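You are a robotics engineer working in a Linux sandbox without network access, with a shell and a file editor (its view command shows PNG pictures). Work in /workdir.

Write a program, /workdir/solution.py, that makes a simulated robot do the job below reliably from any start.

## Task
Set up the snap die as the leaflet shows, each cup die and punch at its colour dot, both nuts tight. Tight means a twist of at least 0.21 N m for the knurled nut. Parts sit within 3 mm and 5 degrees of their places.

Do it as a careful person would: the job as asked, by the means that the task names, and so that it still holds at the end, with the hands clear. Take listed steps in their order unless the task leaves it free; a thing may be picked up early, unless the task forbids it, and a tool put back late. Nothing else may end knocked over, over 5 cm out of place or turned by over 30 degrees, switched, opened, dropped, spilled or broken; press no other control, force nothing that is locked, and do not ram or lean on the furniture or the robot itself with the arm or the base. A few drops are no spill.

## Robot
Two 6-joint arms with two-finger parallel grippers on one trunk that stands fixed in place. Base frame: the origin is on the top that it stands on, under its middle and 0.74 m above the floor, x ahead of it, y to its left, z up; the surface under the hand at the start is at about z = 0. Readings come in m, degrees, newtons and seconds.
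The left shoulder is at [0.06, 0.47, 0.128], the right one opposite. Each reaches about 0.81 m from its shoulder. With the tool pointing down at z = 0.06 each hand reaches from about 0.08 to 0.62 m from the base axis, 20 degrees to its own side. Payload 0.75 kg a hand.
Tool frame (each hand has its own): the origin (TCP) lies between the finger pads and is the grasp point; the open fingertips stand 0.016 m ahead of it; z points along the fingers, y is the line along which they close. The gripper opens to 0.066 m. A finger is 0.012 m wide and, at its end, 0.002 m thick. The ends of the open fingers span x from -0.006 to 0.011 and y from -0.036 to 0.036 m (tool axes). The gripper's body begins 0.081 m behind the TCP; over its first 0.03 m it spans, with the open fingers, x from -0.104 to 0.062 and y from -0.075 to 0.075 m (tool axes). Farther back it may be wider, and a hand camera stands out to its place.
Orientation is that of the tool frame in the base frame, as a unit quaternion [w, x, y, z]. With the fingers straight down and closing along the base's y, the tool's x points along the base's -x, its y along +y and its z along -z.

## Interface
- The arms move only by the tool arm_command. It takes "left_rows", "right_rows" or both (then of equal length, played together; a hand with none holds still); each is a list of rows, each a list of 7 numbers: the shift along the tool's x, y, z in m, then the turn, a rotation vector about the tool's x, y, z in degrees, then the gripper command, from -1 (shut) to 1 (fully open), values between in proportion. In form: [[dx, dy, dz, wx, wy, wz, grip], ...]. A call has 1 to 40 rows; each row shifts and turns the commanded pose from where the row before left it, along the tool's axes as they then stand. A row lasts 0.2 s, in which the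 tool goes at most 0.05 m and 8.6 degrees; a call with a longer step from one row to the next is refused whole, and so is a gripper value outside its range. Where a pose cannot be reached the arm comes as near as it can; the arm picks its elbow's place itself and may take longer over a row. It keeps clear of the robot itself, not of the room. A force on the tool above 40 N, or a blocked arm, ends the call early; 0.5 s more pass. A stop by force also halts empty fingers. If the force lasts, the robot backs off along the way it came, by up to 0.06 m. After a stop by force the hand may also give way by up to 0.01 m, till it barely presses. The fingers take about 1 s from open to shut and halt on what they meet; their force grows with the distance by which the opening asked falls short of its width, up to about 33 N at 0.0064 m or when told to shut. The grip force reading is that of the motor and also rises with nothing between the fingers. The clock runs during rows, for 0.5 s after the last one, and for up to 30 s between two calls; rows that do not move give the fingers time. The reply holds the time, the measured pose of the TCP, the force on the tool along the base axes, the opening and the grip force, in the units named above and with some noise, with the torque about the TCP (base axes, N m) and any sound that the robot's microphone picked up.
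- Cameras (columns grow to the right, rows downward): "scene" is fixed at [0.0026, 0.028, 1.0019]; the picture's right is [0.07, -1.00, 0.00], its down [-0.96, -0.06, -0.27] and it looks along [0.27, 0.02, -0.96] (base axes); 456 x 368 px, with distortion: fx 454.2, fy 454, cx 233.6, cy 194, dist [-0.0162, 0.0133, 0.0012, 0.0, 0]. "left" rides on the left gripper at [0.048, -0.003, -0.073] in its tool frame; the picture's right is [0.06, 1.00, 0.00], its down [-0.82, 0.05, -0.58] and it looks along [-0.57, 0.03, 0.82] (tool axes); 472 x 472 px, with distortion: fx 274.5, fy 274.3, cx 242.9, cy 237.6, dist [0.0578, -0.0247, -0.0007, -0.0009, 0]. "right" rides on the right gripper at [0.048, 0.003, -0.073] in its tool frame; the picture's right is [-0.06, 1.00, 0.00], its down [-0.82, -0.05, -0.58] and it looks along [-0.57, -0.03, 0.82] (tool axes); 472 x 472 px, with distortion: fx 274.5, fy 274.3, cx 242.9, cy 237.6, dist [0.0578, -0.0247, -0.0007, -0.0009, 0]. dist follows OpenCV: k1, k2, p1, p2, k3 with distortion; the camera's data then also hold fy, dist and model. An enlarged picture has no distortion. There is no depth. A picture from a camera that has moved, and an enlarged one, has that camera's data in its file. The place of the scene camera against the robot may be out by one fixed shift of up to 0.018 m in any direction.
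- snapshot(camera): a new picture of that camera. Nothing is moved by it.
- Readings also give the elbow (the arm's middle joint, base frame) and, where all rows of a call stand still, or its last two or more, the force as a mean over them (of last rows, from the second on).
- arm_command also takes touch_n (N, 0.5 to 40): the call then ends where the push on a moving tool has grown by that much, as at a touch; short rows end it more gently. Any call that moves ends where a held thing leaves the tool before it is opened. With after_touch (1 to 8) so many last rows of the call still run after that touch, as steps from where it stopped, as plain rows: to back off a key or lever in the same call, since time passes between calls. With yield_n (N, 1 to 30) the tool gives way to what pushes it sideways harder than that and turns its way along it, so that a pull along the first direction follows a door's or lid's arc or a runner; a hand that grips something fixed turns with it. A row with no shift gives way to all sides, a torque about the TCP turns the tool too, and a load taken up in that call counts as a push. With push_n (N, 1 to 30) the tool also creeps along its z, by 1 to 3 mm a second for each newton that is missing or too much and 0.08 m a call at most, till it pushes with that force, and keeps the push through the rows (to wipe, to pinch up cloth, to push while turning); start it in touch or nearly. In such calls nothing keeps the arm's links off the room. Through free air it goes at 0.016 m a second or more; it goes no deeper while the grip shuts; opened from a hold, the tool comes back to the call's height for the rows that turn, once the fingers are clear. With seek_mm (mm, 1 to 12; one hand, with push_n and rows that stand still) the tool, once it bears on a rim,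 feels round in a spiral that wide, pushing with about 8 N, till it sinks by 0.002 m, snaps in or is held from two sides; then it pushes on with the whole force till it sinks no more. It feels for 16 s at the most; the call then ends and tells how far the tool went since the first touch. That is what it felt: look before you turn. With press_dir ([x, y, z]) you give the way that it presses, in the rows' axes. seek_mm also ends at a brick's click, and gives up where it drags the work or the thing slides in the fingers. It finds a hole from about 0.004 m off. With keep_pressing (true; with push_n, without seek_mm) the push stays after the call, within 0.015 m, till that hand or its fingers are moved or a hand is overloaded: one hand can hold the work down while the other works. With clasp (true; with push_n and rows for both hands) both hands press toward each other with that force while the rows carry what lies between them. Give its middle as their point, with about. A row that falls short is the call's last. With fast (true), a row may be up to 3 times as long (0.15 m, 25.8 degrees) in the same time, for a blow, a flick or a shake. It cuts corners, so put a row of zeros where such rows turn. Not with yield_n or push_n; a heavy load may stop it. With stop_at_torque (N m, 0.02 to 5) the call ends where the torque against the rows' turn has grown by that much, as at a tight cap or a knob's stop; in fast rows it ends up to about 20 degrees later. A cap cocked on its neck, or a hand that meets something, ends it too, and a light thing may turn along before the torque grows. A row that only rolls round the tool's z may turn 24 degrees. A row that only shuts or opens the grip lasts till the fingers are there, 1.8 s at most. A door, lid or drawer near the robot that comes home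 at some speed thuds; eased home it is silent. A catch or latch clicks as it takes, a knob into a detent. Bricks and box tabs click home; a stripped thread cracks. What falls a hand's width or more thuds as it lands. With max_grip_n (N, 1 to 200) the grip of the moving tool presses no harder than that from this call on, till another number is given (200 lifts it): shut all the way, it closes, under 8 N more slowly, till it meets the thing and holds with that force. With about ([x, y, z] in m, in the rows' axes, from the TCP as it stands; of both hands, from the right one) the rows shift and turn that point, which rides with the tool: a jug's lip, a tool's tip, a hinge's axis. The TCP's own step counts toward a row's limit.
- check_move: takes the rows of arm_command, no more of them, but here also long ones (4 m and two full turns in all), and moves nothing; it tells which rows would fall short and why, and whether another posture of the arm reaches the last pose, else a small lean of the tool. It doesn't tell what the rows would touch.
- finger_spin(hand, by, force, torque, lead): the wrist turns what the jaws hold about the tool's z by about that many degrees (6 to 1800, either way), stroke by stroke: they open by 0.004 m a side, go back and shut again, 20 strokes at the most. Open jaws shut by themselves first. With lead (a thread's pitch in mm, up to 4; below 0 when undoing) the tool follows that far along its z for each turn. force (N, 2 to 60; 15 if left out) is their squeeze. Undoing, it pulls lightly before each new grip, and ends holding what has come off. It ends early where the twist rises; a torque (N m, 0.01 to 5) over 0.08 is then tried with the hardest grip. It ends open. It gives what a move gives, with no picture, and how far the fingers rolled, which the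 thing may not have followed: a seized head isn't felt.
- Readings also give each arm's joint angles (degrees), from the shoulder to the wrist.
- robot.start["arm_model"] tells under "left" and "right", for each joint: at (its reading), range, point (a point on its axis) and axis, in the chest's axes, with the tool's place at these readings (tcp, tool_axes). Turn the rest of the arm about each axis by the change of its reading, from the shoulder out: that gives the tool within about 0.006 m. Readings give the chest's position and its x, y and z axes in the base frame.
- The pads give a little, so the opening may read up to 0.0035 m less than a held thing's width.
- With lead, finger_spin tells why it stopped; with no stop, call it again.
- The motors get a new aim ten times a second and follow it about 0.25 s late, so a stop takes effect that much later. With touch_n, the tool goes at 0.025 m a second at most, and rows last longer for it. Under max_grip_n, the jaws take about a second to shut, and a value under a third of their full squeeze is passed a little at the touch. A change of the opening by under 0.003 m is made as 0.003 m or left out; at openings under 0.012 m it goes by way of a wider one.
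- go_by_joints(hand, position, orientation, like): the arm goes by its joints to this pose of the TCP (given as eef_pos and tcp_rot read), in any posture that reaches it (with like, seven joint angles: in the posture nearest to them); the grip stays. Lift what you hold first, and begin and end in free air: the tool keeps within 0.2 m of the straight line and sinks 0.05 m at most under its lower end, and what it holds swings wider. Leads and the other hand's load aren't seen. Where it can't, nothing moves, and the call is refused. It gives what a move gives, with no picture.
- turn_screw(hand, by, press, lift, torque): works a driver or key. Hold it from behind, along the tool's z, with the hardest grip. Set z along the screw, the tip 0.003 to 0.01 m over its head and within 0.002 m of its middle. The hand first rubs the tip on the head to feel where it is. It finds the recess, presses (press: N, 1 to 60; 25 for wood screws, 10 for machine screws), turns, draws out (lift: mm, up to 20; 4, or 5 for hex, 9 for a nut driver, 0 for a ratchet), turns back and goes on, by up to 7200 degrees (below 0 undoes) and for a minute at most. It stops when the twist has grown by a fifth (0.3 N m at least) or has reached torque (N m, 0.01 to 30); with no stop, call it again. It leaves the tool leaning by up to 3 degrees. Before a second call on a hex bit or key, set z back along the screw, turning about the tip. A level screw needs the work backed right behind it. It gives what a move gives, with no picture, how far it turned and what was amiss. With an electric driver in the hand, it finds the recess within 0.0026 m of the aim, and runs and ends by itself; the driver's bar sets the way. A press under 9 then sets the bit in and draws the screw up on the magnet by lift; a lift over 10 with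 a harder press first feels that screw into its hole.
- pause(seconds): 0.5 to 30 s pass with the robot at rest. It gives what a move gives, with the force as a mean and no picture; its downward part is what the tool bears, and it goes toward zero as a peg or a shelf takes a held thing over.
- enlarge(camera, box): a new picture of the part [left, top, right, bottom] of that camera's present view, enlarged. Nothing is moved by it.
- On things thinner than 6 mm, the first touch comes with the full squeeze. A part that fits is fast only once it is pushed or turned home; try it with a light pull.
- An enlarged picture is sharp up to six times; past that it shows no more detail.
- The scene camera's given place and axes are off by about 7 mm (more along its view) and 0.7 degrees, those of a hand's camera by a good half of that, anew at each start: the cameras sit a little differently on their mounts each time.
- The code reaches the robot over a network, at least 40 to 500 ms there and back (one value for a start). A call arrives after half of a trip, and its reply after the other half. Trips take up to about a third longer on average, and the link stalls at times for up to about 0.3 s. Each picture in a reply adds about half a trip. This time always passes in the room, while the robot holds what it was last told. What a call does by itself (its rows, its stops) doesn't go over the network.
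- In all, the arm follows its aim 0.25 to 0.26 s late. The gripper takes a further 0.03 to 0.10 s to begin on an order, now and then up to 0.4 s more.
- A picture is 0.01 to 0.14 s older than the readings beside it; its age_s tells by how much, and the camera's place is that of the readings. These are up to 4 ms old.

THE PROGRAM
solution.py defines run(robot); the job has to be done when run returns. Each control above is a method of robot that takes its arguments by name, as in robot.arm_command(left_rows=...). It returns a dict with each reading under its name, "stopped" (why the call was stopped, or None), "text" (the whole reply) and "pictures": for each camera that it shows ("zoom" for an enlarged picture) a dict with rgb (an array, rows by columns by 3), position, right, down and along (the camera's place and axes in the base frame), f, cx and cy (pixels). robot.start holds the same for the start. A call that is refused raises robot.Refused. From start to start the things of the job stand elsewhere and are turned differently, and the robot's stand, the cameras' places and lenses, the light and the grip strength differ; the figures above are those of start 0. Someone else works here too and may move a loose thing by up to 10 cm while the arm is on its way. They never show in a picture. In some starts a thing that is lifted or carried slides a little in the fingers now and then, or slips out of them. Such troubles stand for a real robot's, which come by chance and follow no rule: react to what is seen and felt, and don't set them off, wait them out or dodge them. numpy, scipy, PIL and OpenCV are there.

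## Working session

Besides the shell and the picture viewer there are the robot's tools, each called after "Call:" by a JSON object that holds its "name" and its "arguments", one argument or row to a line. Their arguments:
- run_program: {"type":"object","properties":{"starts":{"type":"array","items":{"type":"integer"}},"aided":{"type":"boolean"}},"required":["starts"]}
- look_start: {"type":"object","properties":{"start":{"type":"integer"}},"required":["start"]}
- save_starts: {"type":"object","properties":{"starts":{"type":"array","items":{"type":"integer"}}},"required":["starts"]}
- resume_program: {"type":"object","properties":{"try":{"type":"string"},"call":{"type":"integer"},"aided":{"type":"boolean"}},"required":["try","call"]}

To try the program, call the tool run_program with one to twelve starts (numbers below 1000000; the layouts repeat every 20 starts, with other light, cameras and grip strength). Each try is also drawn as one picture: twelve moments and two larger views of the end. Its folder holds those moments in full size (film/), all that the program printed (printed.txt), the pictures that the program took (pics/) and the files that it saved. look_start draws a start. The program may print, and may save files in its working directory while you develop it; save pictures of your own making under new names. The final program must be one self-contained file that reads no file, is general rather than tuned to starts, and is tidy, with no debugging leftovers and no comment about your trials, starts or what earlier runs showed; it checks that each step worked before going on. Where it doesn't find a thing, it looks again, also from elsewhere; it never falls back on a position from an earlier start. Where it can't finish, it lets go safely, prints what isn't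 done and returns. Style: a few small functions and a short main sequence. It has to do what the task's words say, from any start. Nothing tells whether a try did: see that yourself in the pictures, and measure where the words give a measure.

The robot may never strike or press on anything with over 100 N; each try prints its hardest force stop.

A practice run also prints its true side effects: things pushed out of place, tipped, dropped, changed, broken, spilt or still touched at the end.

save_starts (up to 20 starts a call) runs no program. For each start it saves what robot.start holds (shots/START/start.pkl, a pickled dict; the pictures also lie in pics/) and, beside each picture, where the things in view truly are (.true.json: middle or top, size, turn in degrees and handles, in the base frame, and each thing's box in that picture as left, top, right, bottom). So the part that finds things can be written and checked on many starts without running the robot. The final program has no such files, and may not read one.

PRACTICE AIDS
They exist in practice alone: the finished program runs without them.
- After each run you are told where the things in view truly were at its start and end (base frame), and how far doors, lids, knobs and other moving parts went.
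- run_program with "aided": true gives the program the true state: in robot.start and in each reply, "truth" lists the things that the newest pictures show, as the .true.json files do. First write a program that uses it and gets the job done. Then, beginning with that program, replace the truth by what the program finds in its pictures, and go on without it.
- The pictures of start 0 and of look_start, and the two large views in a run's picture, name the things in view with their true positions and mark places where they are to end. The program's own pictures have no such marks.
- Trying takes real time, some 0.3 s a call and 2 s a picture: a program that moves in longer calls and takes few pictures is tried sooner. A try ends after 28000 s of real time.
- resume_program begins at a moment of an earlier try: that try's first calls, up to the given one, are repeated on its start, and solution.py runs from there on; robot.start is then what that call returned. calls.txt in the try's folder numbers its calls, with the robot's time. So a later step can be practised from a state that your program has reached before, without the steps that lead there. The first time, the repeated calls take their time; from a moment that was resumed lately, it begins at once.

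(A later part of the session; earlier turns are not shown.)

```bash
cd /workdir && sed -n 860,1330p solution.py
```

```text
        shoulder = np.eye(6)[1] * norm((self.reading_at(angles)[:3, 3] - self.shoulder)[:2])
        return self.trim + SHOULDER_SAG * shoulder + self.ways * (PLAY + SHOULDER_PLAY * shoulder)

    def follow(self, *legs, **options):
        """Follows the legs, each a list of joint angles. Where a joint reverses, its command leaps the play."""
        last, furthest, commands = self.angles, self.angles, []
        for leg in legs:
            for index, angles in enumerate(leg):
                ways = np.where(abs(angles - furthest) > LEAST_REVERSAL, np.sign(angles - furthest), self.ways)
                furthest = np.where((angles - furthest) * ways > 0, angles, furthest)
                leap, self.ways = index == 0 and (ways != self.ways).any(), ways
                commands += [place + self.lead(place) for place in [last] * int(leap) + [angles]]
                last = angles
        aims = [self.aim]
        for command in commands:
            aims += between(aims[-1], self.reading_at(command), 48, 8.3)
        return self.send([amounts_of(inv(a) @ b) for a, b in zip(aims, aims[1:])], **options)

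    def leg(self, start, end, stride=25):
        """The joint angles along the straight line between two sets of them."""
        return [joints_for(self.shoulder, reading)
                for reading in between(self.reading_at(start), self.reading_at(end), stride, 7)]

    def line(self, goal, stride=25, **options):
        return self.follow(self.leg(self.angles, self.angles_for(goal), stride), **options)

    def sink(self, depth, force, stride=5):
        """Goes straight down till it touches. The shoulder never backs up, for its friction would feel like a touch."""
        leg = np.array(self.leg(self.angles, self.angles_for(shift(z=-depth) @ self.pose()), stride))
        leg[:, 1] = np.maximum.accumulate(np.maximum(leg[:, 1], self.angles[1] + 1.1 * LEAST_REVERSAL[1]))
        self.follow(leg, touch_n=force)

    def approach(self, goal, *legs, learning=.5):
        """Goes along the legs and creeps up to the goal, in free air; learns from where the joints come to rest."""
        end = self.angles_for(goal)
        creep = np.linspace(end - BACK_OFF, end, 7)
        if not self.follow(*legs, self.leg(legs[-1][-1] if legs else self.angles, creep[0]), creep[1:]):
            self.check_grip()
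            raise Trouble("the arm was stopped on its way")
        trim = self.trim + learning * (end - self.angles) / max(1, abs(end - self.angles).max() / 2)
        self.trim = np.clip(trim, -LARGEST_TRIM, LARGEST_TRIM)
        self.aim = self.reading_at(end + self.trim) @ inv(self.reading_at(end + trim)) @ self.aim

    def reach(self, goal, point=(0, 0, 0), within=.8, in_height=3):
        """Brings the tool, and above all this point of it, to the goal."""
        for learning in (.6, .5, .4, .3):
            error = gap(self.pose() @ shift(*point), goal @ shift(*point))
            if norm(error * (1, 1, within / in_height, .5, .5, .7)) < within:
                break
            self.approach(goal, learning=learning)

    def relax(self):
        """Puts each joint's command in the middle of its play, so that the arm presses on nothing and stays put."""
        self.ways = np.zeros(6)
        self.follow([self.angles])

    def lowest(self, pose):
        points = np.vstack([OPEN_HAND, apply(self.grasp, self.held.points)]) if self.held else OPEN_HAND
        return apply(pose, points)[:, 2].min()

    def raised(self, pose):
        """The pose moved straight up toward the cruising height, as far as the arm reaches."""
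        for rise in np.arange(CRUISING_HEIGHT - self.lowest(pose), 0, -8):
            if self.strain(shift(z=rise) @ pose) < np.inf:
                return shift(z=rise) @ pose
        return pose

    def travel(self, goal, jaws=None):
        """Rises, sets the jaws, goes over everything by the joints and comes down to the goal."""
        if jaws not in (None, self.jaws):
            if self.lowest(self.pose()) < CRUISING_HEIGHT - 10:
                self.line(self.raised(self.pose()), 35)
            self.jaws = jaws
        first, last = (self.angles_for(self.raised(pose)) for pose in (self.pose(), goal))
        over = np.linspace(first, last, 30)
        for angles in over:
            reading = self.reading_at(angles)
            missing = max(0, CRUISING_HEIGHT - self.lowest(self.calibration.true_pose(reading)))
            angles[1] -= np.degrees(missing / norm((reading[:3, 3] - self.shoulder)[:2]))
        poses = [self.reading_at(angles) for angles in over]
        legs = [amounts_of(inv(a) @ b) for a, b in zip(poses, poses[1:])]
        marks = np.cumsum([0] + [max(norm(leg[:3]) / (30 if self.held else 40), norm(leg[3:]) / 7.5, 1e-6) for leg in legs])
        stops = np.linspace(0, marks[-1], int(marks[-1]) + 2)[1:]
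        self.approach(goal, self.leg(self.angles, over[0], 30),
                      np.array([np.interp(stops, marks, column) for column in over.T]).T, learning=.8)

    def roll(self, angle, stride, **options):
        """Turns the wrist's last joint alone."""
        count, self.ways[5] = int(abs(angle) / stride) + 1, np.sign(angle)
        return self.send([np.r_[np.zeros(5), angle / count]] * count, **options)

    def set_jaws(self, opening):
        self.jaws = opening
        self.send([np.zeros(6)])

    def fits_jaws(self, part):
        return part.width - 5 < self.opening < part.width + 6

    def check_grip(self):
        if self.held and not self.fits_jaws(self.held):
            raise Trouble("it slipped out of the fingers")

    def picture(self):
        picture = self.robot.snapshot(camera=self.side)["pictures"][self.side]
        return dict(picture, reading=self.reading, opening=self.opening)

    def view_of(self, picture):
        tool = self.calibration.true_pose(picture["reading"])
        view = View(picture, tool @ self.mount, self.white)
        view.mask_fingers(tool, picture["opening"])
        return view


# ---------------------------------------------------------------- choosing grips

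PICK_SPARE, RELEASE_SPARE, LEAST_SPARE, PUSH = 14, 10, 7, 35
Hold = namedtuple("Hold", "cost tool pose jaws")
Move = namedtuple("Move", "cost arm pick place to_seat")


def grips_on(part):
    """Tool poses in the part's frame, each under a name; grips of one name sit alike in the hand."""
    pinch, pitches = shift(x=-3, z=-12), np.arange(-180, 180, 7.5)
    if part.body.round:
        sides = [(0, turn(z=spin)) for spin in range(0, 360, 10)]
    else:
        rolls = {"edge guide": (0, 90), "punch plate": (0, 15, -15)}[part.kind]
        sides = [((roll, spin), turn(y=roll) @ turn(z=spin)) for roll in rolls for spin in (90, -90)]
    return ([(name, pitch) for name, _ in sides for pitch in pitches],
            np.array([shift(z=part.grip_level) @ side @ turn(y=180 - pitch) @ pinch
                      for _, side in sides for pitch in pitches]))


def holds_at(arm, part, pose, things, rise, spares):
    """The best hold under each grip's name for this arm on the part at pose. The hand has to reach it and the
    rise above it, and to be clear of the things on its way down, with the jaws wider than the part by a spare."""
    names, grips = grips_on(part)
    facing, options, holds = arm.reading[:3, 1], [], {}
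    for name, tool in zip(names, pose @ grips):
        if tool[2, 2] < (-.62 if tool[2, 3] < 50 else -.35) and abs(tool[2, 1]) < .45:
            tool = shift(z=min(3, 5 * abs(tool[2, 0]))) @ tool
            cost = max(arm.strain(tool), arm.strain(shift(z=rise) @ tool))
            cost += 5 * (1 + tool[2, 2]) + 4 * tool[2, 1] ** 2 + 3 * max(0, tool[2, 0]) + .05 * (1 - tool[:3, 1] @ facing)
            cost += 1.5 * sum(norm(gap(tool, bad)) < 25 for bad in part.bad_holds)
            options += [(cost + 2 * rank, name, tool, spare) for rank, spare in enumerate(spares)]
    hands = {spare: hand_points(part.width + spare) for spare in spares}
    for cost, name, tool, spare in sorted(options, key=lambda option: option[0]):
        if cost < (holds[name].cost if name in holds else np.inf):
            points, room = hands[spare]
            cloud = apply(tool, points) + np.outer((0, 14, 30, 55, 85), (0, 0, 1))[:, None]
            if (cloud[0, :, 2] - room - floor_under(cloud[0])).min() > 0:
                clear = (distances(things, cloud) - room).min()
                cost += 3 * ramp(clear, 7, -3) ** 2 + 3 * (clear < 0)
                if clear > -3 and cost < (holds[name].cost if name in holds else np.inf):
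                    holds[name] = Hold(cost, tool, pose, part.width + spare)
    return holds


def best_holds(tables):
    """Joins tables of holds, keeping the best under each name."""
    return dict(sorted((entry for table in tables for entry in table.items()), key=lambda entry: -entry[1].cost))


def seat_holds(arm, part, seat, things):
    ways = [np.eye(4)] if part.body.round else [np.eye(4), turn(z=180)]
    if part.kind in ("spring", "edge guide"):
        ways += [part.tilted(way, y=180) for way in ways]
    rise = part.entry_level - part.seat_level + 15
    released = shift(z=5 if part.release_level > part.seat_level else 3) @ seat
    holds = best_holds(holds_at(arm, part, released @ way, things, rise, [RELEASE_SPARE]) for way in ways)

    def clumsiness(tool):
        """A hand that leans far, or an elbow that is nearly straight, can't be steered finely."""
        return 4 * ramp(180 - slant(tool), 25, 45) + 5 * ramp(arm.angles_for(shift(z=rise) @ tool)[2], 48, 40)

    return {(side, pitch): hold._replace(cost=hold.cost + clumsiness(hold.tool))
            for (side, pitch), hold in holds.items() if not (part.kind == "punch plate" and side[0])}


def resting_places(part, things, sides=(-120, 0, 120)):
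    """Free places on the board to put the part down on, in each of the ways that could help."""
    headings = [turn(z=yaw) for yaw in range(0, 360, 45)]
    if part.body.round:
        lying = [heading @ turn(y=83 if part.kind == "punch" else 90) for heading in headings]
        attitudes = [np.eye(4)] + (lying if slant(part.pose) > 45 else [])
    elif 45 < slant(part.pose) < 135:
        attitudes = [yaw @ way for yaw in headings for way in (turn(x=90), turn(x=-90), turn(y=90), turn(y=-90), np.eye(4))]
    else:
        upper = turn(y=180 * (slant(part.pose) > 90))
        attitudes = [yaw @ turn(y=roll) @ upper for yaw in headings
                     for roll in (0, 15, -15)[:3 if abs(part.pose[2, 0]) > .14 else 1]]
    for attitude, side in product(attitudes, sides):
        poses = [shift(x, y, BOARD_TOP - part.bottom(attitude)) @ shift(*-part.middle(attitude)[:2])
                 @ attitude for x in (-100, -80, -60, 75) for y in range(side - 45, side + 46, 15)]
        clear = distances(things, np.array([apply(pose, part.points) for pose in poses])).min(1)
        merit = np.minimum(clear, 38) - [abs(pose[1, 3] - side) * .1 + abs(pose[0, 3] + 85) * .03 for pose in poses]
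        if clear[merit.argmax()] > 14:
            yield poses[merit.argmax()]


def best_move(moves):
    return min(moves, key=lambda move: move.cost, default=Move(np.inf, None, None, None, False))


def cheapest(starts, ends, extra, to_seat):
    """The cheapest move of one arm with one grip from a table of holds to another."""
    return best_move(Move(hold.cost + ends[arm][name].cost + extra, arm, hold, ends[arm][name], to_seat)
                     for arm in starts for name, hold in starts[arm].items() if name in ends[arm])


def pick_holds(arms, part, pose, things, *spares):
    return {arm: holds_at(arm, part, pose, things, 35, (PICK_SPARE, *spares)) for arm in arms}


def plan(arms, part, seat, things):
    """The next move toward the seat: straight there, or by way of a place where the part can be taken anew."""
    here = pick_holds(arms, part, part.pose, things, LEAST_SPARE)
    seats = {arm: seat_holds(arm, part, seat, things) for arm in arms}
    moves = [cheapest(here, seats, 0, True)]
    if moves[0].cost > 2.5:
        stops = [pick_holds(arms, part, pose, things) for pose in resting_places(part, things)]
        onward = [cheapest(stop, seats, 0, True).cost for stop in stops]
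        onward = [min([cost] + [cheapest(stop, other, 2.5 + rest, False).cost for other, rest in zip(stops, onward)])
                  for stop, cost in zip(stops, onward)]
        moves += [cheapest(here, stop, 2.5 + rest, False) for stop, rest in zip(stops, onward)]
    return best_move(moves)


def plan_aside(arms, part, things):
    """The easiest move to a free place; small parts go to the sides and leave the middle to the plate."""
    here = pick_holds(arms, part, part.pose, things, LEAST_SPARE)
    places = resting_places(part, things, (-200, 200) if part.body.round else range(-120, 121, 60))
    return best_move(cheapest(here, pick_holds(arms, part, pose, things), 0, False) for pose in places)


def ways_out(part, things):
    """Level shifts of the part; first those that give it more room and bring it to where the hands work well."""
    points = apply(part.pose, part.points)
    things = things + [([BOARD], np.eye(4))] * int(part.bottom(part.pose) < BOARD_TOP / 2)

    def merit(way):
        room = [distances(things, points + share * way).min() for share in (0, .3, .6, 1)]
        end = part.middle() + way
        return min(room[-1], 25) + 3 * min(0, min(room) - min(room[0], 4)) - .1 * norm((end[0] + 60, abs(end[1]) - 130))

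    return sorted((apply(turn(z=heading), (PUSH, 0, 0)) for heading in range(0, 360, 15)), key=merit, reverse=True)


def push_from(arms, part, way, things):
    """An arm and the two poses between which its shut fingers can push the part that way, if there are any."""
    outline, (points, room), options = apply(part.pose, part.points), hand_points(0), []
    things, ahead = things + [([BOARD], np.eye(4))], way / norm(way)
    rear = outline[outline @ ahead < (outline @ ahead).min() + 9].mean(0)
    rear[2] = part.bottom(part.pose) + 5
    for arm, heading, lean, back, aside in product(arms, range(0, 360, 30), (0, 25), (16, 30), (0, 8, -8)):
        start = hand_pose(rear - back * ahead + np.cross(ahead, (0, 0, aside)), heading, lean) @ shift(*-FINGERTIPS)
        path = [shift(*step) @ start for step in ((0, 0, 30), (0, 0, 0), way / 2, way + (back - 10) * ahead)]
        strain = max(map(arm.strain, path))
        if strain < np.inf:
            clouds = np.array([apply(pose, points) for pose in path])
            clear = min((distances(things, clouds) - room).min(), distances([(part.solids, part.pose)], clouds[:2]).min())
            cost = strain + lean / 25 + back / 30 + abs(aside) / 5 + 3 * ramp(clear, 5, 0)
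            options += [(cost, arm, path[1], path[3])] * int(clear > 0)
    return min(options, key=lambda option: option[0])[1:] if options else None


# ---------------------------------------------------------------- looking at the bench

# Places (x, y, z, heading, lean) of the left hand; the right hand takes their mirror images.
PARKING = (-90, 370, 200, -30, 0)
BOLSTER_LOOKS = [(-45, 130, 200, -55, 0), (50, 90, 160, -130, 0), (-10, 70, 150, -80, 10), (10, 70, 150, -10, -10)]
SURVEY_LOOKS = [(-140, 100, 210, 0, -15), (-140, 220, 170, -100, -15), (60, 300, 170, -60, -15),
                (-40, 260, 170, 0, -10), (-100, 300, 170, 20, -15), (-40, 320, 170, -130, 0)]
FURTHER_LOOKS = [(-150, 300, 190, 0, 0), (-170, 330, 170, -100, 0), (80, 220, 170, -150, 0), (60, 140, 170, -20, 0),
                 (-120, 120, 170, -140, 0), (-190, 200, 190, -40, 0)]
# Each round of a search: where to look from, the least overlap that will do, the favour for the missing part.
SEARCH_ROUNDS = [(SURVEY_LOOKS + BOLSTER_LOOKS[:2], .45, 1.15), (FURTHER_LOOKS + BOLSTER_LOOKS[2:], .33, 1.3), ([], .1, 1.5)]
DIE_LOOK = (-125, 70, 165, -15, 0)
# Changes of the die's pose from which a fit of its edges sets out.
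NEAR_STARTS = [shift(x, y) for x, y in product(range(-8, 9, 4), repeat=2)] + [turn(z=3), turn(z=-3)]
WIDE_STARTS = [shift(x, y) @ turn(z=yaw) for x, y, yaw in product(range(-28, 29, 7), range(-28, 29, 7), (-7, 0, 7))]
COLOURS = ("red", "yellow", "green")


class Bench:
    """What is known of the scene: the die as far as it is built, its pose, the loose parts and the arms."""

    def __init__(self, robot):
        self.arms = [Arm(robot, side) for side in ("left", "right")]
        self.base, self.parked, self.dots, self.fitted, self.mistakes = np.eye(4), set(), {}, {}, []
        self.loose = ([Part("punch plate", "dark"), Part("edge guide", "yellow")]
                      + [Part("spring", "blue") for _ in POST_YS] + [Part("punch", colour) for colour in COLOURS]
                      + [Part("nut", "yellow") for _ in POST_YS] + [Part("cup die", colour) for colour in COLOURS])

    @property
    def die(self):
        return BOLSTER + [solid.shifted(seat) for part, seat in self.fitted.items() for solid in part.solids]

    def loose_things(self, but=None):
        return [(part.solids, part.pose) for part in self.loose if part is not but and part.pose is not None]

    def things(self, but=None):
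        return SURROUNDINGS + [(HOLDERS, np.eye(4)), (self.die, self.base)] + self.loose_things(but)

    def has_room(self, part, pose):
        """Whether no other part is known to be where this one would be."""
        others = self.loose_things(part) + [(other.solids, self.base @ shift(*seat)) for other, seat in self.fitted.items()]
        return distances(others, part.middle(pose)[None])[0] > 5.5

    def trust(self, part, pose):
        """Less than 1 where a closer look has shown before that such a part is not there."""
        return .6 ** sum(name == part.name and norm(place - part.middle(pose)) < 15 for name, place in self.mistakes)

    def covered(self, view, but=None):
        for solids, pose in self.things(but):
            view.cover(solids, pose)
        return view

    def clearance(self, poses, jaws):
        points, room = hand_points(jaws)
        return (distances(self.things(), np.array([apply(pose, points) for pose in poses])) - room).min()

    def go(self, arm, goal, jaws):
        """Moves the empty hand: straight if that is short and clear, else over everything."""
        self.make_way_for(arm)
        path = between(arm.pose(), goal, 10, 5)
        if len(path) < 12 and self.clearance(path, max(jaws, arm.jaws)) > 2 and max(map(arm.strain, path)) < np.inf:
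            arm.jaws = jaws
            arm.approach(goal)
        else:
            arm.travel(goal, jaws)

    def visit(self, arm, goal):
        """Goes to a pose high above everything; tells whether the hand got there."""
        for _ in range(2):
            try:
                arm.travel(goal, FULL_OPENING)
                return True
            except Trouble as trouble:
                print(f"{arm.side} arm: {trouble}")
        return False

    def park(self, arm):
        if arm not in self.parked and self.visit(arm, mirrored(arm, PARKING)):
            self.parked.add(arm)

    def make_way_for(self, arm):
        self.park(self.arms[arm.side == "left"])
        self.parked.discard(arm)

    def picture_from(self, arm, goal):
        self.make_way_for(arm)
        self.visit(arm, goal)
        return arm.picture()

    def learn_from(self, arm, picture, search=False):
        """Improves the arm's calibration if the picture shows enough of the die."""
        view = arm.view_of(picture)
        fits = [fit_edges([view], self.die, np.eye(4), np.repeat((5, 1.5), 3))] + ([search_bolster(view)] if search else [])
        fit = max(fits, key=lambda fit: fit.merit)
        if fit.share > .45 and fit.merit > 40:
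            arm.calibration.learn(picture["reading"], inv(fit.pose) @ view.camera @ inv(arm.mount), fit.information)

    def calibrate(self, arm):
        """Looks at the bolster from several sides; returns the pictures."""
        pictures = []
        for spot in BOLSTER_LOOKS + FURTHER_LOOKS[3:]:
            if len(arm.calibration.sightings) < len(BOLSTER_LOOKS):
                pictures.append(self.picture_from(arm, mirrored(arm, spot)))
                self.learn_from(arm, pictures[-1], search=True)
        if len(arm.calibration.sightings) < 3:
            raise Trouble("the bolster was not found")
        arm.mount = fit_fingers(pictures, arm.mount, arm.opening)
        arm.calibration.sightings.clear()
        for picture in pictures:
            self.learn_from(arm, picture, search=True)
        grey = np.array(list(product((10, 15, 35), (-60, -20, 0, 20, 60), [BOLSTER_TOP])), float)
        shades = np.vstack([sample(view.rgb, view.pixels(grey)[None])[0][view.shows(grey)]
                            for view in map(arm.view_of, pictures)])
        arm.white = np.median(shades / shades.mean(1, keepdims=True), 0)
        return pictures

    def fit_die(self, view, starts):
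        level = shift(z=-self.base[2, 3]) @ self.base
        fit = max((fit_edges([view], self.die, level @ start, (2, 2, 1, .05, .05, 1)) for start in starts),
                  key=lambda fit: fit.merit - 2 * norm(amounts_of(inv(self.base) @ fit.pose)))
        return fit

    def take_bearings(self, arm, view):
        """Refits the die's pose, for it is loose and each posture shows it a little elsewhere.
        Where its edges match badly, the search goes wider."""
        for solids, pose in self.loose_things() + ([(arm.held.solids, arm.pose() @ arm.grasp)] if arm.held else []):
            view.cover(solids, pose)
        near = fit = self.fit_die(view, NEAR_STARTS)
        if 0 < near.share < .42:
            fit = self.fit_die(view, WIDE_STARTS)
        if fit.share > .42 and fit.merit > (15 if fit is near else 30):
            self.base = shift(*fit.pose[:3, 3]) @ turn(z=amounts_of(fit.pose)[5])
        elif near.share < .2 and near.merit < -30:
            raise Trouble("the die is not where it was")

    def read_dots(self, views):
        """Gives each colour the hole whose dot shows it."""
        votes = {colour: sum(view.paint_at(colour, view.pixels(DOTS)[None])[0] * view.shows(DOTS)
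                             for view in views) for colour in COLOURS}
        order = max(permutations(range(3)), key=lambda order: sum(votes[c][i] for c, i in zip(COLOURS, order)))
        self.dots = {colour: DIE_YS[index] for colour, index in zip(COLOURS, order)}

    def find(self, views, least=.33, favour=()):
        """Gives poses to the missing parts that the views show, the surest first; favour weighs some names up."""
        missing = [part for part in self.loose if part.pose is None]
        views = [self.covered(view) for view in views]
        kinds = {part.name: part for part in missing}
        found = [(score * self.trust(part, pose) * dict(favour).get(name, 1), pose, name)
                 for name, part in kinds.items() for score, _, pose in sightings(views, part)]
        for score, pose, name in sorted(found, key=lambda entry: -entry[0]):
            part = next((part for part in missing if part.name == name and part.pose is None), None)
            if part and score > max(least, .33) and self.has_room(part, pose) and overlap_in(views, part, pose) > least:
                part.pose = pose
                for view in views:
                    view.cover(part.solids, pose, 2, 30)

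    def survey(self):
        """Calibrates both arms, reads the colour dots and finds the parts."""
        pictures = []
        for arm in self.arms:
            taken = self.calibrate(arm)
            for spot in SURVEY_LOOKS:
                taken.append(self.picture_from(arm, mirrored(arm, spot)))
                self.learn_from(arm, taken[-1])
            pictures += [(arm, picture) for picture in taken]
        views = [arm.view_of(picture) for arm, picture in pictures]
        self.read_dots(views)
        self.find(views)

    def check_die(self):
        """Looks at the die with both hands; a small part that has left its place counts as loose again."""
        views = []
        for arm in sorted(self.arms, key=lambda arm: arm in self.parked):
            views.append(arm.view_of(self.picture_from(arm, mirrored(arm, DIE_LOOK))))
            self.take_bearings(arm, copy.deepcopy(views[-1]))
        captive = {"punch plate", "nut"} | {"spring" for part in self.fitted if part.kind == "punch plate"}
        for part, seat in [entry for entry in self.fitted.items() if entry[0].kind not in captive]:
            del self.fitted[part]
            pose = self.base @ shift(*seat)
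            matches = [match_paint(self.covered(copy.deepcopy(view)), part, pose, 3) for view in views]
            overlap = max((match.overlap for match in matches if match.shown > .35), default=1)
            if overlap < (.63 if part.kind == "cup die" else .5) - .15 * part.doubts:
                part.pose, part.doubts = pose, part.doubts + 1
                self.loose.append(part)
            else:
                self.fitted[part] = seat

    def find_strays(self, parts):
        """Looks round for parts that have left their seats, lest something be put on top of them.
        Those that don't show are taken to be hidden where they were."""
        seats = {part: part.pose for part in parts}
        for part in parts:
            part.pose = None
        self.find([arm.view_of(self.picture_from(arm, mirrored(arm, spot)))
                   for arm, spot in product(self.arms, SURVEY_LOOKS + BOLSTER_LOOKS[:2])], .45)
        for part, seat in seats.items():
            part.pose = seat if part.pose is None else part.pose

    def look_near(self, arm, place):
        """Views of the place from up to three sides."""
        poses = [shift(*place[:2], 170) @ turn(z=heading) @ shift(x=-back) @ hand_pose((0, 0, 0), 0, -10)
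                 for heading, back in product((0, -70, 70, 140, -140), (40, 90))]
        poses = [pose for pose in poses if arm.strain(pose) < 1.5 and self.clearance([pose], FULL_OPENING) > 8]
        return [arm.view_of(self.picture_from(arm, pose)) for pose in sorted(poses, key=arm.strain)[:6:2]]
```

```bash
cd /workdir && sed -n 1330,1788p solution.py
```

```text
    def search(self, part):
        """Looks for a missing part around its last place, then all over. It may have been taken for another
        of its colour, so these are all sorted out anew, with growing favour for the missing one."""
        arms, pictures = sorted(self.arms, key=lambda arm: arm in self.parked), []
        if part.last_place is not None:
            for arm in sorted(arms, key=lambda arm: -arm.sign * part.last_place[1]):
                if part.pose is None:
                    self.find(self.look_near(arm, part.last_place), .45)
        for spots, least, favour in SEARCH_ROUNDS:
            if part.pose is None:
                pictures += [(arm, self.picture_from(arm, mirrored(arm, spot))) for arm, spot in product(arms, spots)]
                for other in self.loose:
                    other.pose = None if other.colour == part.colour else other.pose
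                self.find([arm.view_of(picture) for arm, picture in pictures], least, {part.name: favour})
        if part.pose is None:
            raise Trouble(f"the {part.name} was not found")


def mirrored(arm, spot):
    x, y, z, heading, lean = spot
    return hand_pose((x, y * arm.sign, z), heading * arm.sign, lean)


# ---------------------------------------------------------------- handling a part

# How far back, up and round from a hold the hand goes for a close look.
CLOSE_LOOKS = [(35, 45, 0), (35, 55, 50), (35, 55, -50), (35, 90, 0), (0, 45, 0), (0, 90, 40)]
NUT_GRIP_HEIGHT = 22
# Twists as the wrist reads them, with about 0.05 N m of its own friction: what will do, and what is aimed at.
TIGHT_ENOUGH, FULLY_TIGHT = .29, .36


def close_views(bench, arm, tool, jaws):
    """Views from behind and above the hold at tool, one after the other; first those neither flat nor from overhead."""
    lean = -np.degrees(np.arcsin(tool[2, 0]))
    bases = [tool] if -10 < lean < 20 else [tool @ turn(y=lean - np.clip(lean, 0, 15)), tool]
    for base, (back, up, swing) in product(bases, CLOSE_LOOKS):
        pose = moved(base, np.r_[back * base[:2, 0], up, 0, 0, 0])
        pose = shift(*tool[:3, 3]) @ turn(z=swing) @ shift(*-tool[:3, 3]) @ pose
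        if arm.strain(pose) < np.inf and bench.clearance([shift(z=z) @ pose for z in (0, 25, 50)], jaws) > 6:
            bench.go(arm, pose, jaws)
            yield arm.view_of(arm.picture())


def inspect(bench, arm, part, tool):
    """Takes a close look at the part; if it isn't there, sees whether it lies nearby."""
    views = []
    for view in close_views(bench, arm, tool, FULL_OPENING):
        views.append(bench.covered(view, part))
        kept = track(view, part, part.lookalikes(part.pose), 10)
        others = [other for other in sightings([view], part, part.middle(), 45) if bench.has_room(part, other.pose)]
        found = max([kept._replace(score=kept.score + .06)] + others, key=lambda sighting: sighting.score)
        if found.score > .55:
            part.pose = rolled_right(view, part, settled(view, part, found.pose))
            return
        if len(views) == 3 or len(views) == 2 and found.score < .25:
            break
    bench.mistakes.append((part.name, part.middle()))
    part.pose = None
    bench.find(views, .45)
    raise Trouble("it is not where it was")


def come_down(arm, tool, height):
    """Lowers the open fingers gently round a part, from this height above the hold."""
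    arm.reach(shift(z=height) @ tool, (3, 0, 12), 1.2)
    arm.line(shift(z=1) @ tool, 6, touch_n=12)
    if gap(arm.pose(), tool)[2] < -2:
        arm.sink(.5 - gap(arm.pose(), tool)[2], 10, 3)
    if gap(arm.pose(), tool)[2] < -3.5:
        raise Trouble("the fingers met something")


def pick_up(bench, arm, part, hold):
    part.bad_holds.append(hold.tool)
    bench.go(arm, shift(z=24) @ hold.tool, hold.jaws)
    view = bench.covered(arm.view_of(arm.picture()), part)
    found = track(view, part, [part.pose], 8)
    if found.score > .45:
        part.pose = settled(view, part, found.pose)
    elif found.score < .2:
        raise Trouble("it is not under the hand")
    change = shift(*part.middle() - part.middle(hold.pose)) if part.body.round else part.pose @ inv(hold.pose)
    tool, pose = change @ hold.tool, change @ hold.pose
    if norm(gap(hold.tool, tool)) > 20:
        raise Trouble("it lies otherwise than it seemed")
    come_down(arm, tool, 14)
    grasp = inv(arm.pose()) @ pose
    centred = (inv(tool) @ pose @ shift(z=part.grip_level))[:3, :3], apply(grasp, (0, 0, part.grip_level)) * (1, 0, 1)
    arm.set_jaws(0)
    if not arm.fits_jaws(part):
        arm.set_jaws(hold.jaws)
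        raise Trouble("the grip missed")
    arm.held, part.pose, part.source, part.bad_holds, part.doubts = part, None, pose, [], 0
    arm.grasp = arm.first_grasp = pose_of(*centred) @ shift(z=-part.grip_level)
    arm.line(shift(z=30) @ arm.pose(), 10)
    arm.check_grip()


def measure_grasp(arm, view):
    """Sees how the held part sits between the fingers: as it was taken, slid down, or swung."""
    part, tool = arm.held, arm.pose()
    taken = tool @ arm.first_grasp
    pinch = pose_of(hand_pose((0, 0, 0), np.degrees(np.arctan2(-tool[0, 1], tool[1, 1])))[:3, :3],
                    apply(taken, (0, 0, part.grip_level)))
    was_down = -pinch[:3, :3].T @ taken[:3, :3] @ part.source[2, :3]
    slips = [(0, 0, slide, 0, 0, 0) for slide in range(-6, 17, 3)]
    slips += [(*slide * was_down, 0, 0, 0) for slide in range(-9, 22, 3) if was_down[2] < .9]
    slips += [(0, 0, slide, 0, swing, 0) for swing, slide in product((-24, -16, -8, 8, 16, 24), (-5, 0, 5))
              if part.body.round or abs(swing) < 10]
    doubt, fits = np.array((1, .3, 1.2, .5, 1.2, .5) if part.body.round else (1.5, .3, 2, part.width / 15, 3, .7)), []
    for slip in slips:
        start, swung = pinch @ motion(slip) @ inv(pinch) @ taken, slip[4] != 0
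        fit = fit_edges([view], part.solids, start, doubt * np.where(swung, (2, 1, 1, 1, 3, 1), 1), (5, 3, 2, 2), pinch)
        overlap = match_paint(view, part, fit.pose, 0).overlap if part.body.round else 1
        fits.append(fit._replace(merit=fit.merit * (overlap + .1) ** 2 * (.8 if swung else .9 if any(slip) else 1)))
    fit = max(fits, key=lambda fit: fit.merit)
    if fit.share > .3:
        arm.grasp = inv(tool) @ fit.pose


def held_at(arm, attitude, place):
    """The tool's pose that has the held part at this place, in this attitude."""
    return pose_of(attitude[:3, :3], place) @ inv(arm.grasp)


def foot_level(arm):
    return arm.held.bottom(arm.pose() @ arm.grasp)


def line_up(bench, arm, attitude, place):
    """Brings the held part over a place on the die, by sight."""
    def goal(up=0, back=0):
        return bench.base @ held_at(arm, attitude, place + (-back, 0, up))

    if arm.held.kind == "punch plate":
        arm.travel(goal(20, 55))
        bench.take_bearings(arm, arm.view_of(arm.picture()))
    arm.travel(goal(12))
    for _ in range(4):
        view = arm.view_of(arm.picture())
        measure_grasp(arm, view)
        bench.take_bearings(arm, view)
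        error = gap(arm.pose() @ arm.grasp, goal() @ arm.grasp)
        if norm(error * (1, 1, .25, .5, .5, .7)) < 1.1:
            break
        if error[2] > 4 or norm(error[3:]) > 4:
            arm.approach(goal(10))
        arm.reach(goal(), arm.grasp[:3, 3])
        arm.check_grip()


def lower(arm, level, force):
    """Moves straight down till the held part's foot is at the level or touches something."""
    arm.sink(foot_level(arm) - level, force)
    arm.check_grip()


def let_go(arm):
    part = arm.held
    part.pose, arm.held = arm.pose() @ arm.grasp, None
    arm.set_jaws(part.width + RELEASE_SPARE)
    arm.line(shift(z=30) @ arm.pose(), 15)


def insert(bench, arm, attitude, seat):
    """Lowers the held part onto its seat; tells whether it went on. Where it meets a rim it looks and tries again,
    later a little to one side."""
    part = arm.held
    for x, y in [(0, 0)] * 3 + [(1, 0), (-1, 0), (0, 1), (0, -1), (1.3, 1.3), (-1.3, -1.3), (-1.3, 1.3), (1.3, -1.3)]:
        line_up(bench, arm, attitude, np.array([seat[0] + x, seat[1] + y, part.entry_level + 5]))
        lower(arm, bench.base[2, 3] + part.release_level, 8)
        if part.caught_level - 2 < foot_level(arm) < part.entry_level - 4:
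            lower(arm, bench.base[2, 3] + part.release_level, 10)
        if foot_level(arm) <= part.caught_level:
            return True
    return False


def set_down(arm, goal):
    arm.travel(shift(z=25) @ goal @ inv(arm.grasp))
    measure_grasp(arm, arm.view_of(arm.picture()))
    arm.reach(shift(z=7) @ goal @ inv(arm.grasp), within=1)
    lower(arm, arm.held.bottom(goal) - 4, 6)
    let_go(arm)


def push_free(bench, part):
    """Pushes a part that the fingers can't get round to a better place."""
    things = bench.things(part)
    pushes = filter(None, (push_from(bench.arms, part, way, things) for way in ways_out(part, things)[:12]))
    for arm, start, end in islice(pushes, 1):
        bench.go(arm, shift(z=30) @ start, 0)
        arm.reach(shift(z=20) @ start, FINGERTIPS, 1.2)
        if arm.line(start, 6, touch_n=15):
            arm.line(end, 6, touch_n=20)
            part.pose = shift(*gap(start, arm.pose())[:2] / 2) @ part.pose
        arm.line(shift(*gap(end, start)[:2] / 5, 30) @ arm.pose(), 15)


def sits_at(part, pose, place, across, up):
    """Whether the part at pose is that near to its place, either way round, and no higher than by up."""
    ends = np.outer((1, -1), (0, 0, 6) if part.body.round else (0, .7 * part.body.half[1], 0)) + part.body.middle
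    seen, meant = apply(pose, ends), apply(place, ends)
    errors = [seen - meant] + [seen - meant[::-1]] * (part.kind not in ("cup die", "punch", "nut"))
    return any(norm(error[:, :2], axis=1).max() < across and -up - 3 < error[:, 2].min() <= error[:, 2].max() < up
               for error in errors)


def is_seated(bench, arm, part, seat):
    """Looks whether the part sits at its seat, all the way down. If not, its pose is what was seen of it."""
    above = pose_of(arm.pose()[:3, :3], apply(bench.base, seat + (0, 0, part.grip_level + 12)))
    # A spring's coils make its height hard to see, and polished brass may be lost in the glare.
    leeway, votes = (8 if part.kind == "spring" else 3) + part.doubts, .5 * (part.kind == "nut")
    part.pose = None
    for view in islice(close_views(bench, arm, above, arm.jaws), 4):
        rest = copy.deepcopy(view)
        rest.cover(part.solids, bench.base @ shift(*seat))
        bench.take_bearings(arm, rest)
        bench.covered(view, part)
        place = bench.base @ shift(*seat)
        fit = max((fit_edges([view], part.solids, shift(z=up) @ place, (.4, .4, 3, .7, .7, .7)) for up in (0, 4, 8, 14)),
                  key=lambda fit: fit.merit - .2 * norm(fit.pose[:3, 3] - place[:3, 3]))
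        found = rate([view], part, fit)
        if found.score + fit.share > .8:
            part.pose, votes = fit.pose, votes + (1 if sits_at(part, fit.pose, place, 2.5, leeway) else -1)
        elif part.kind == "cup die":
            found = cocked(view, part, place @ shift(z=part.entry_level - part.seat_level))
            if found.score > .6 and slant(found.pose) > 10:
                part.pose, votes = found.pose, votes - 1
        if not -1.5 < votes < 1:
            break
    part.doubts += votes <= 0
    return votes > 0


def grip_nut(arm, nut, over, wrist, aside=0):
    """Turns the open hand to this wrist angle and takes a fresh grip on the nut. The jaws centre the hand on it,
    which corrects over, the pose above its post."""
    arm.set_jaws(nut.width + PICK_SPARE)
    arm.roll(wrist - arm.angles[5], 23.9)
    goal = over @ turn(z=arm.angles[5] - arm.angles_for(over)[5]) @ shift(x=-aside)
    arm.reach(goal, within=1.1, in_height=2)
    arm.relax()
    arm.set_jaws(0)
    if not arm.fits_jaws(nut):
        raise Trouble("the grip missed it on its post")
    over[:2, 3] += .6 * goal[:2, 1] * apply(inv(goal), arm.pose()[:3, 3])[1]


def runs_freely(arm, nut, over, way):
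    """Gives the nut one long stroke, down (1) or up (-1); tells whether the twist stayed low all the way."""
    grip_nut(arm, nut, over, -150 * way)
    free = arm.roll(300 * way, 8, stop_at_torque=.12)
    if not arm.fits_jaws(nut) or norm(gap(arm.pose(), over)[:2]) > 6:
        raise Trouble("the fingers rolled off it")
    return free


def twist_nut(arm, nut, over, wrist):
    """Twists the nut a few degrees at a time and eases off, lest the die jump; returns the highest twist."""
    grip_nut(arm, nut, over, wrist, aside=2)
    twists = [0]
    while len(twists) < 14 and max(twists) < FULLY_TIGHT and not TIGHT_ENOUGH < max(twists) > twists[-1] + .06:
        arm.roll(3, 8)
        twists.append(arm.twist)
    arm.relax()
    return max(twists)


@contextmanager
def hand_over(bench, nut, seat):
    """Has an open hand round the nut on its post, and clear of it afterwards; gives the arm and that pose."""
    def pose_for(arm):
        pose = bench.base @ hand_pose(np.add(seat, (0, 0, NUT_GRIP_HEIGHT)), 0)
        return pose @ turn(z=-arm.angles_for(pose)[5])

    arm = min(bench.arms, key=lambda arm: arm.strain(pose_for(arm)))
    bench.go(arm, shift(z=25) @ pose_for(arm), nut.width + PICK_SPARE)
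    bench.take_bearings(arm, arm.view_of(arm.picture()))
    try:
        come_down(arm, pose_for(arm), 22)
        yield arm, pose_for(arm)
    finally:
        arm.set_jaws(nut.width + PICK_SPARE)
        arm.line(shift(z=30) @ arm.pose(), 15)


def tighten(bench, nut, seat):
    """Runs the nut down and twists it till it is fully tight, or tight enough in two grips; returns the arm."""
    proofs = 0
    with hand_over(bench, nut, seat) as (arm, over):
        for count in range(15):
            if proofs or not runs_freely(arm, nut, over, 1):
                twist = twist_nut(arm, nut, over, (-60, 20)[count % 2])
                proofs += (twist > TIGHT_ENOUGH) + (twist >= FULLY_TIGHT)
            if proofs >= 2:
                return arm
    raise Trouble("it did not get tight")


def unscrew(bench, nut, seat):
    """Breaks the nut loose and runs it off its thread; tells whether it is seen to have risen."""
    with hand_over(bench, nut, seat) as (arm, over):
        grip_nut(arm, nut, over, 40, aside=2)
        arm.roll(-45, 3)
        if not all(runs_freely(arm, nut, over, -1) for _ in range(10)):
            raise Trouble("it did not come loose")
    nut.doubts = 0
    risen = not is_seated(bench, arm, nut, seat) and nut.pose is not None
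    nut.pose = bench.base @ shift(*seat) @ shift(z=7 * risen)
    return risen


def carry(bench, part, move, seat=None):
    """Makes the move; returns the arm if that has put the part on its seat."""
    arm = move.arm
    if not arm:
        push_free(bench, part)
        raise Trouble("the fingers could not get at it")
    goal = pose_of((move.place.tool @ inv(move.pick.tool) @ move.pick.pose)[:3, :3], move.place.pose[:3, 3])
    pick_up(bench, arm, part, move.pick)
    if not move.to_seat:
        return set_down(arm, goal)
    if not insert(bench, arm, inv(bench.base) @ goal, seat):
        raise Trouble("it did not go in")
    let_go(arm)
    return arm


def lies_on_die(part):
    return BOLSTER[0].distance(part.middle() * (1, 1, 0) + (0, 0, BOLSTER_TOP)) < 10


def look_before(bench, part, move):
    """Inspects the part with the arm that is to make the move; returns that arm."""
    arm = move.arm or bench.arms[int(part.middle()[1] < 0)]
    inspect(bench, arm, part, move.pick.tool if move.arm else hand_pose(part.middle() + (0, 0, 20), -60 * arm.sign))
    if lies_on_die(part):
        bench.take_bearings(arm, arm.view_of(arm.picture()))
    return arm


def put_on(bench, part, seat):
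    """Looks at the part and does the next thing that it needs; tells whether it sits right now."""
    arm = look_before(bench, part, plan(bench.arms, part, bench.base @ shift(*seat), bench.things(part)))
    place = bench.base @ shift(*seat)
    if not sits_at(part, part.pose, place, 3.5, 12 if part.kind == "nut" else 2.5):
        arm = carry(bench, part, plan(bench.arms, part, place, bench.things(part)), seat)
    if arm and part.kind == "nut":
        arm = tighten(bench, part, seat)
    if arm and not is_seated(bench, arm, part, seat):
        raise Trouble("it does not sit right")
    return arm is not None


def take_off(bench, part, _):
    """Looks at the part and, if it is on the die, puts it aside; tells whether it is off."""
    look_before(bench, part, plan_aside(bench.arms, part, bench.things(part)))
    if lies_on_die(part):
        carry(bench, part, plan_aside(bench.arms, part, bench.things(part)))
    return True


def free_hands(bench, place):
    """After a trouble: puts what a hand still holds back where it came from, and notes where a part was lost.
    One that was lost right over its place is first looked for there."""
    for arm, tries in product(bench.arms, range(4)):
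        part = arm.held
        if part and not arm.fits_jaws(part):
            part.last_place, arm.held = arm.pose()[:3, 3], None
            part.pose = place if norm(gap(arm.pose(), place)[:2]) < 20 else None
        elif part and tries < 3:
            with suppress(Trouble):
                set_down(arm, part.source)
        elif part:
            arm.sink(foot_level(arm), 12)
            let_go(arm)


def persist(step, bench, part, seat):
    """Repeats the step till it tells that it is done, finding the part again where a trouble has lost it."""
    for _ in range(15):
        if part.pose is None:
            bench.search(part)
        try:
            part.last_place = part.middle()
            if step(bench, part, seat):
                return
        except Trouble as trouble:
            print(f"{part.name}: {trouble}")
            free_hands(bench, bench.base @ shift(*seat))
            if sum(arm.knocks for arm in bench.arms) > 3:
                break
    raise Trouble(f"the {part.name} could not be moved as needed")


def stages(bench):
    """The leaflet's steps in their order, each a part with its seat: under the plate, from it on, and the nuts."""
    def steps(kind, x, ys=None):
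        parts = sorted((part for part in bench.loose if part.kind == kind),
                       key=lambda part: 0 if part.pose is None else -part.pose[1, 3])
        return [(part, np.array([x, y, part.seat_level], float))
                for part, y in zip(parts, ys or [bench.dots[part.colour] for part in parts])]

    return (steps("cup die", DIE_X) + steps("edge guide", PIN_X, [0]) + steps("spring", DIE_X, POST_YS),
            steps("punch plate", DIE_X, [0]) + steps("punch", DIE_X), steps("nut", DIE_X, POST_YS))


def build(bench, steps):
    """Fits the parts in order, looks the die over and puts back those that have come out."""
    for _ in range(3):
        for part, seat in steps:
            if part not in bench.fitted:
                persist(put_on, bench, part, seat)
                bench.loose.remove(part)
                bench.fitted[part] = seat
        bench.check_die()
        if all(part in bench.fitted for part, _ in steps):
            return
    raise Trouble("a part does not stay in its place")


def strip(bench, steps):
    """Takes those of these parts that are fitted off the die again, the last one first."""
    for part, seat in steps[::-1]:
        if part in bench.fitted:
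            part.pose = bench.base @ shift(*bench.fitted.pop(part))
            bench.loose.append(part)
            if part.kind == "nut":
                persist(unscrew, bench, part, seat)
            persist(take_off, bench, part, seat)


def set_up(bench, under, over, nuts):
    """Builds the die. If a part under the plate has been jolted out meanwhile, what lies over it comes off again."""
    for again in (True, True, False):
        for steps in (under, over, over + nuts):
            build(bench, steps)
            strays = [part for part, _ in under if part in bench.loose]
            if strays:
                break
        if not (strays and again):
            return
        bench.find_strays(strays)
        strip(bench, over + nuts)


def run(robot):
    bench = Bench(robot)
    try:
        bench.survey()
        set_up(bench, *stages(bench))
    except Trouble as trouble:
        print(f"Stopped: {trouble}.")
    for arm in bench.arms:
        bench.park(arm)
    print(f"Not in place: {', '.join(part.name for part in bench.loose)}." if bench.loose else "The snap die is set up.")
```

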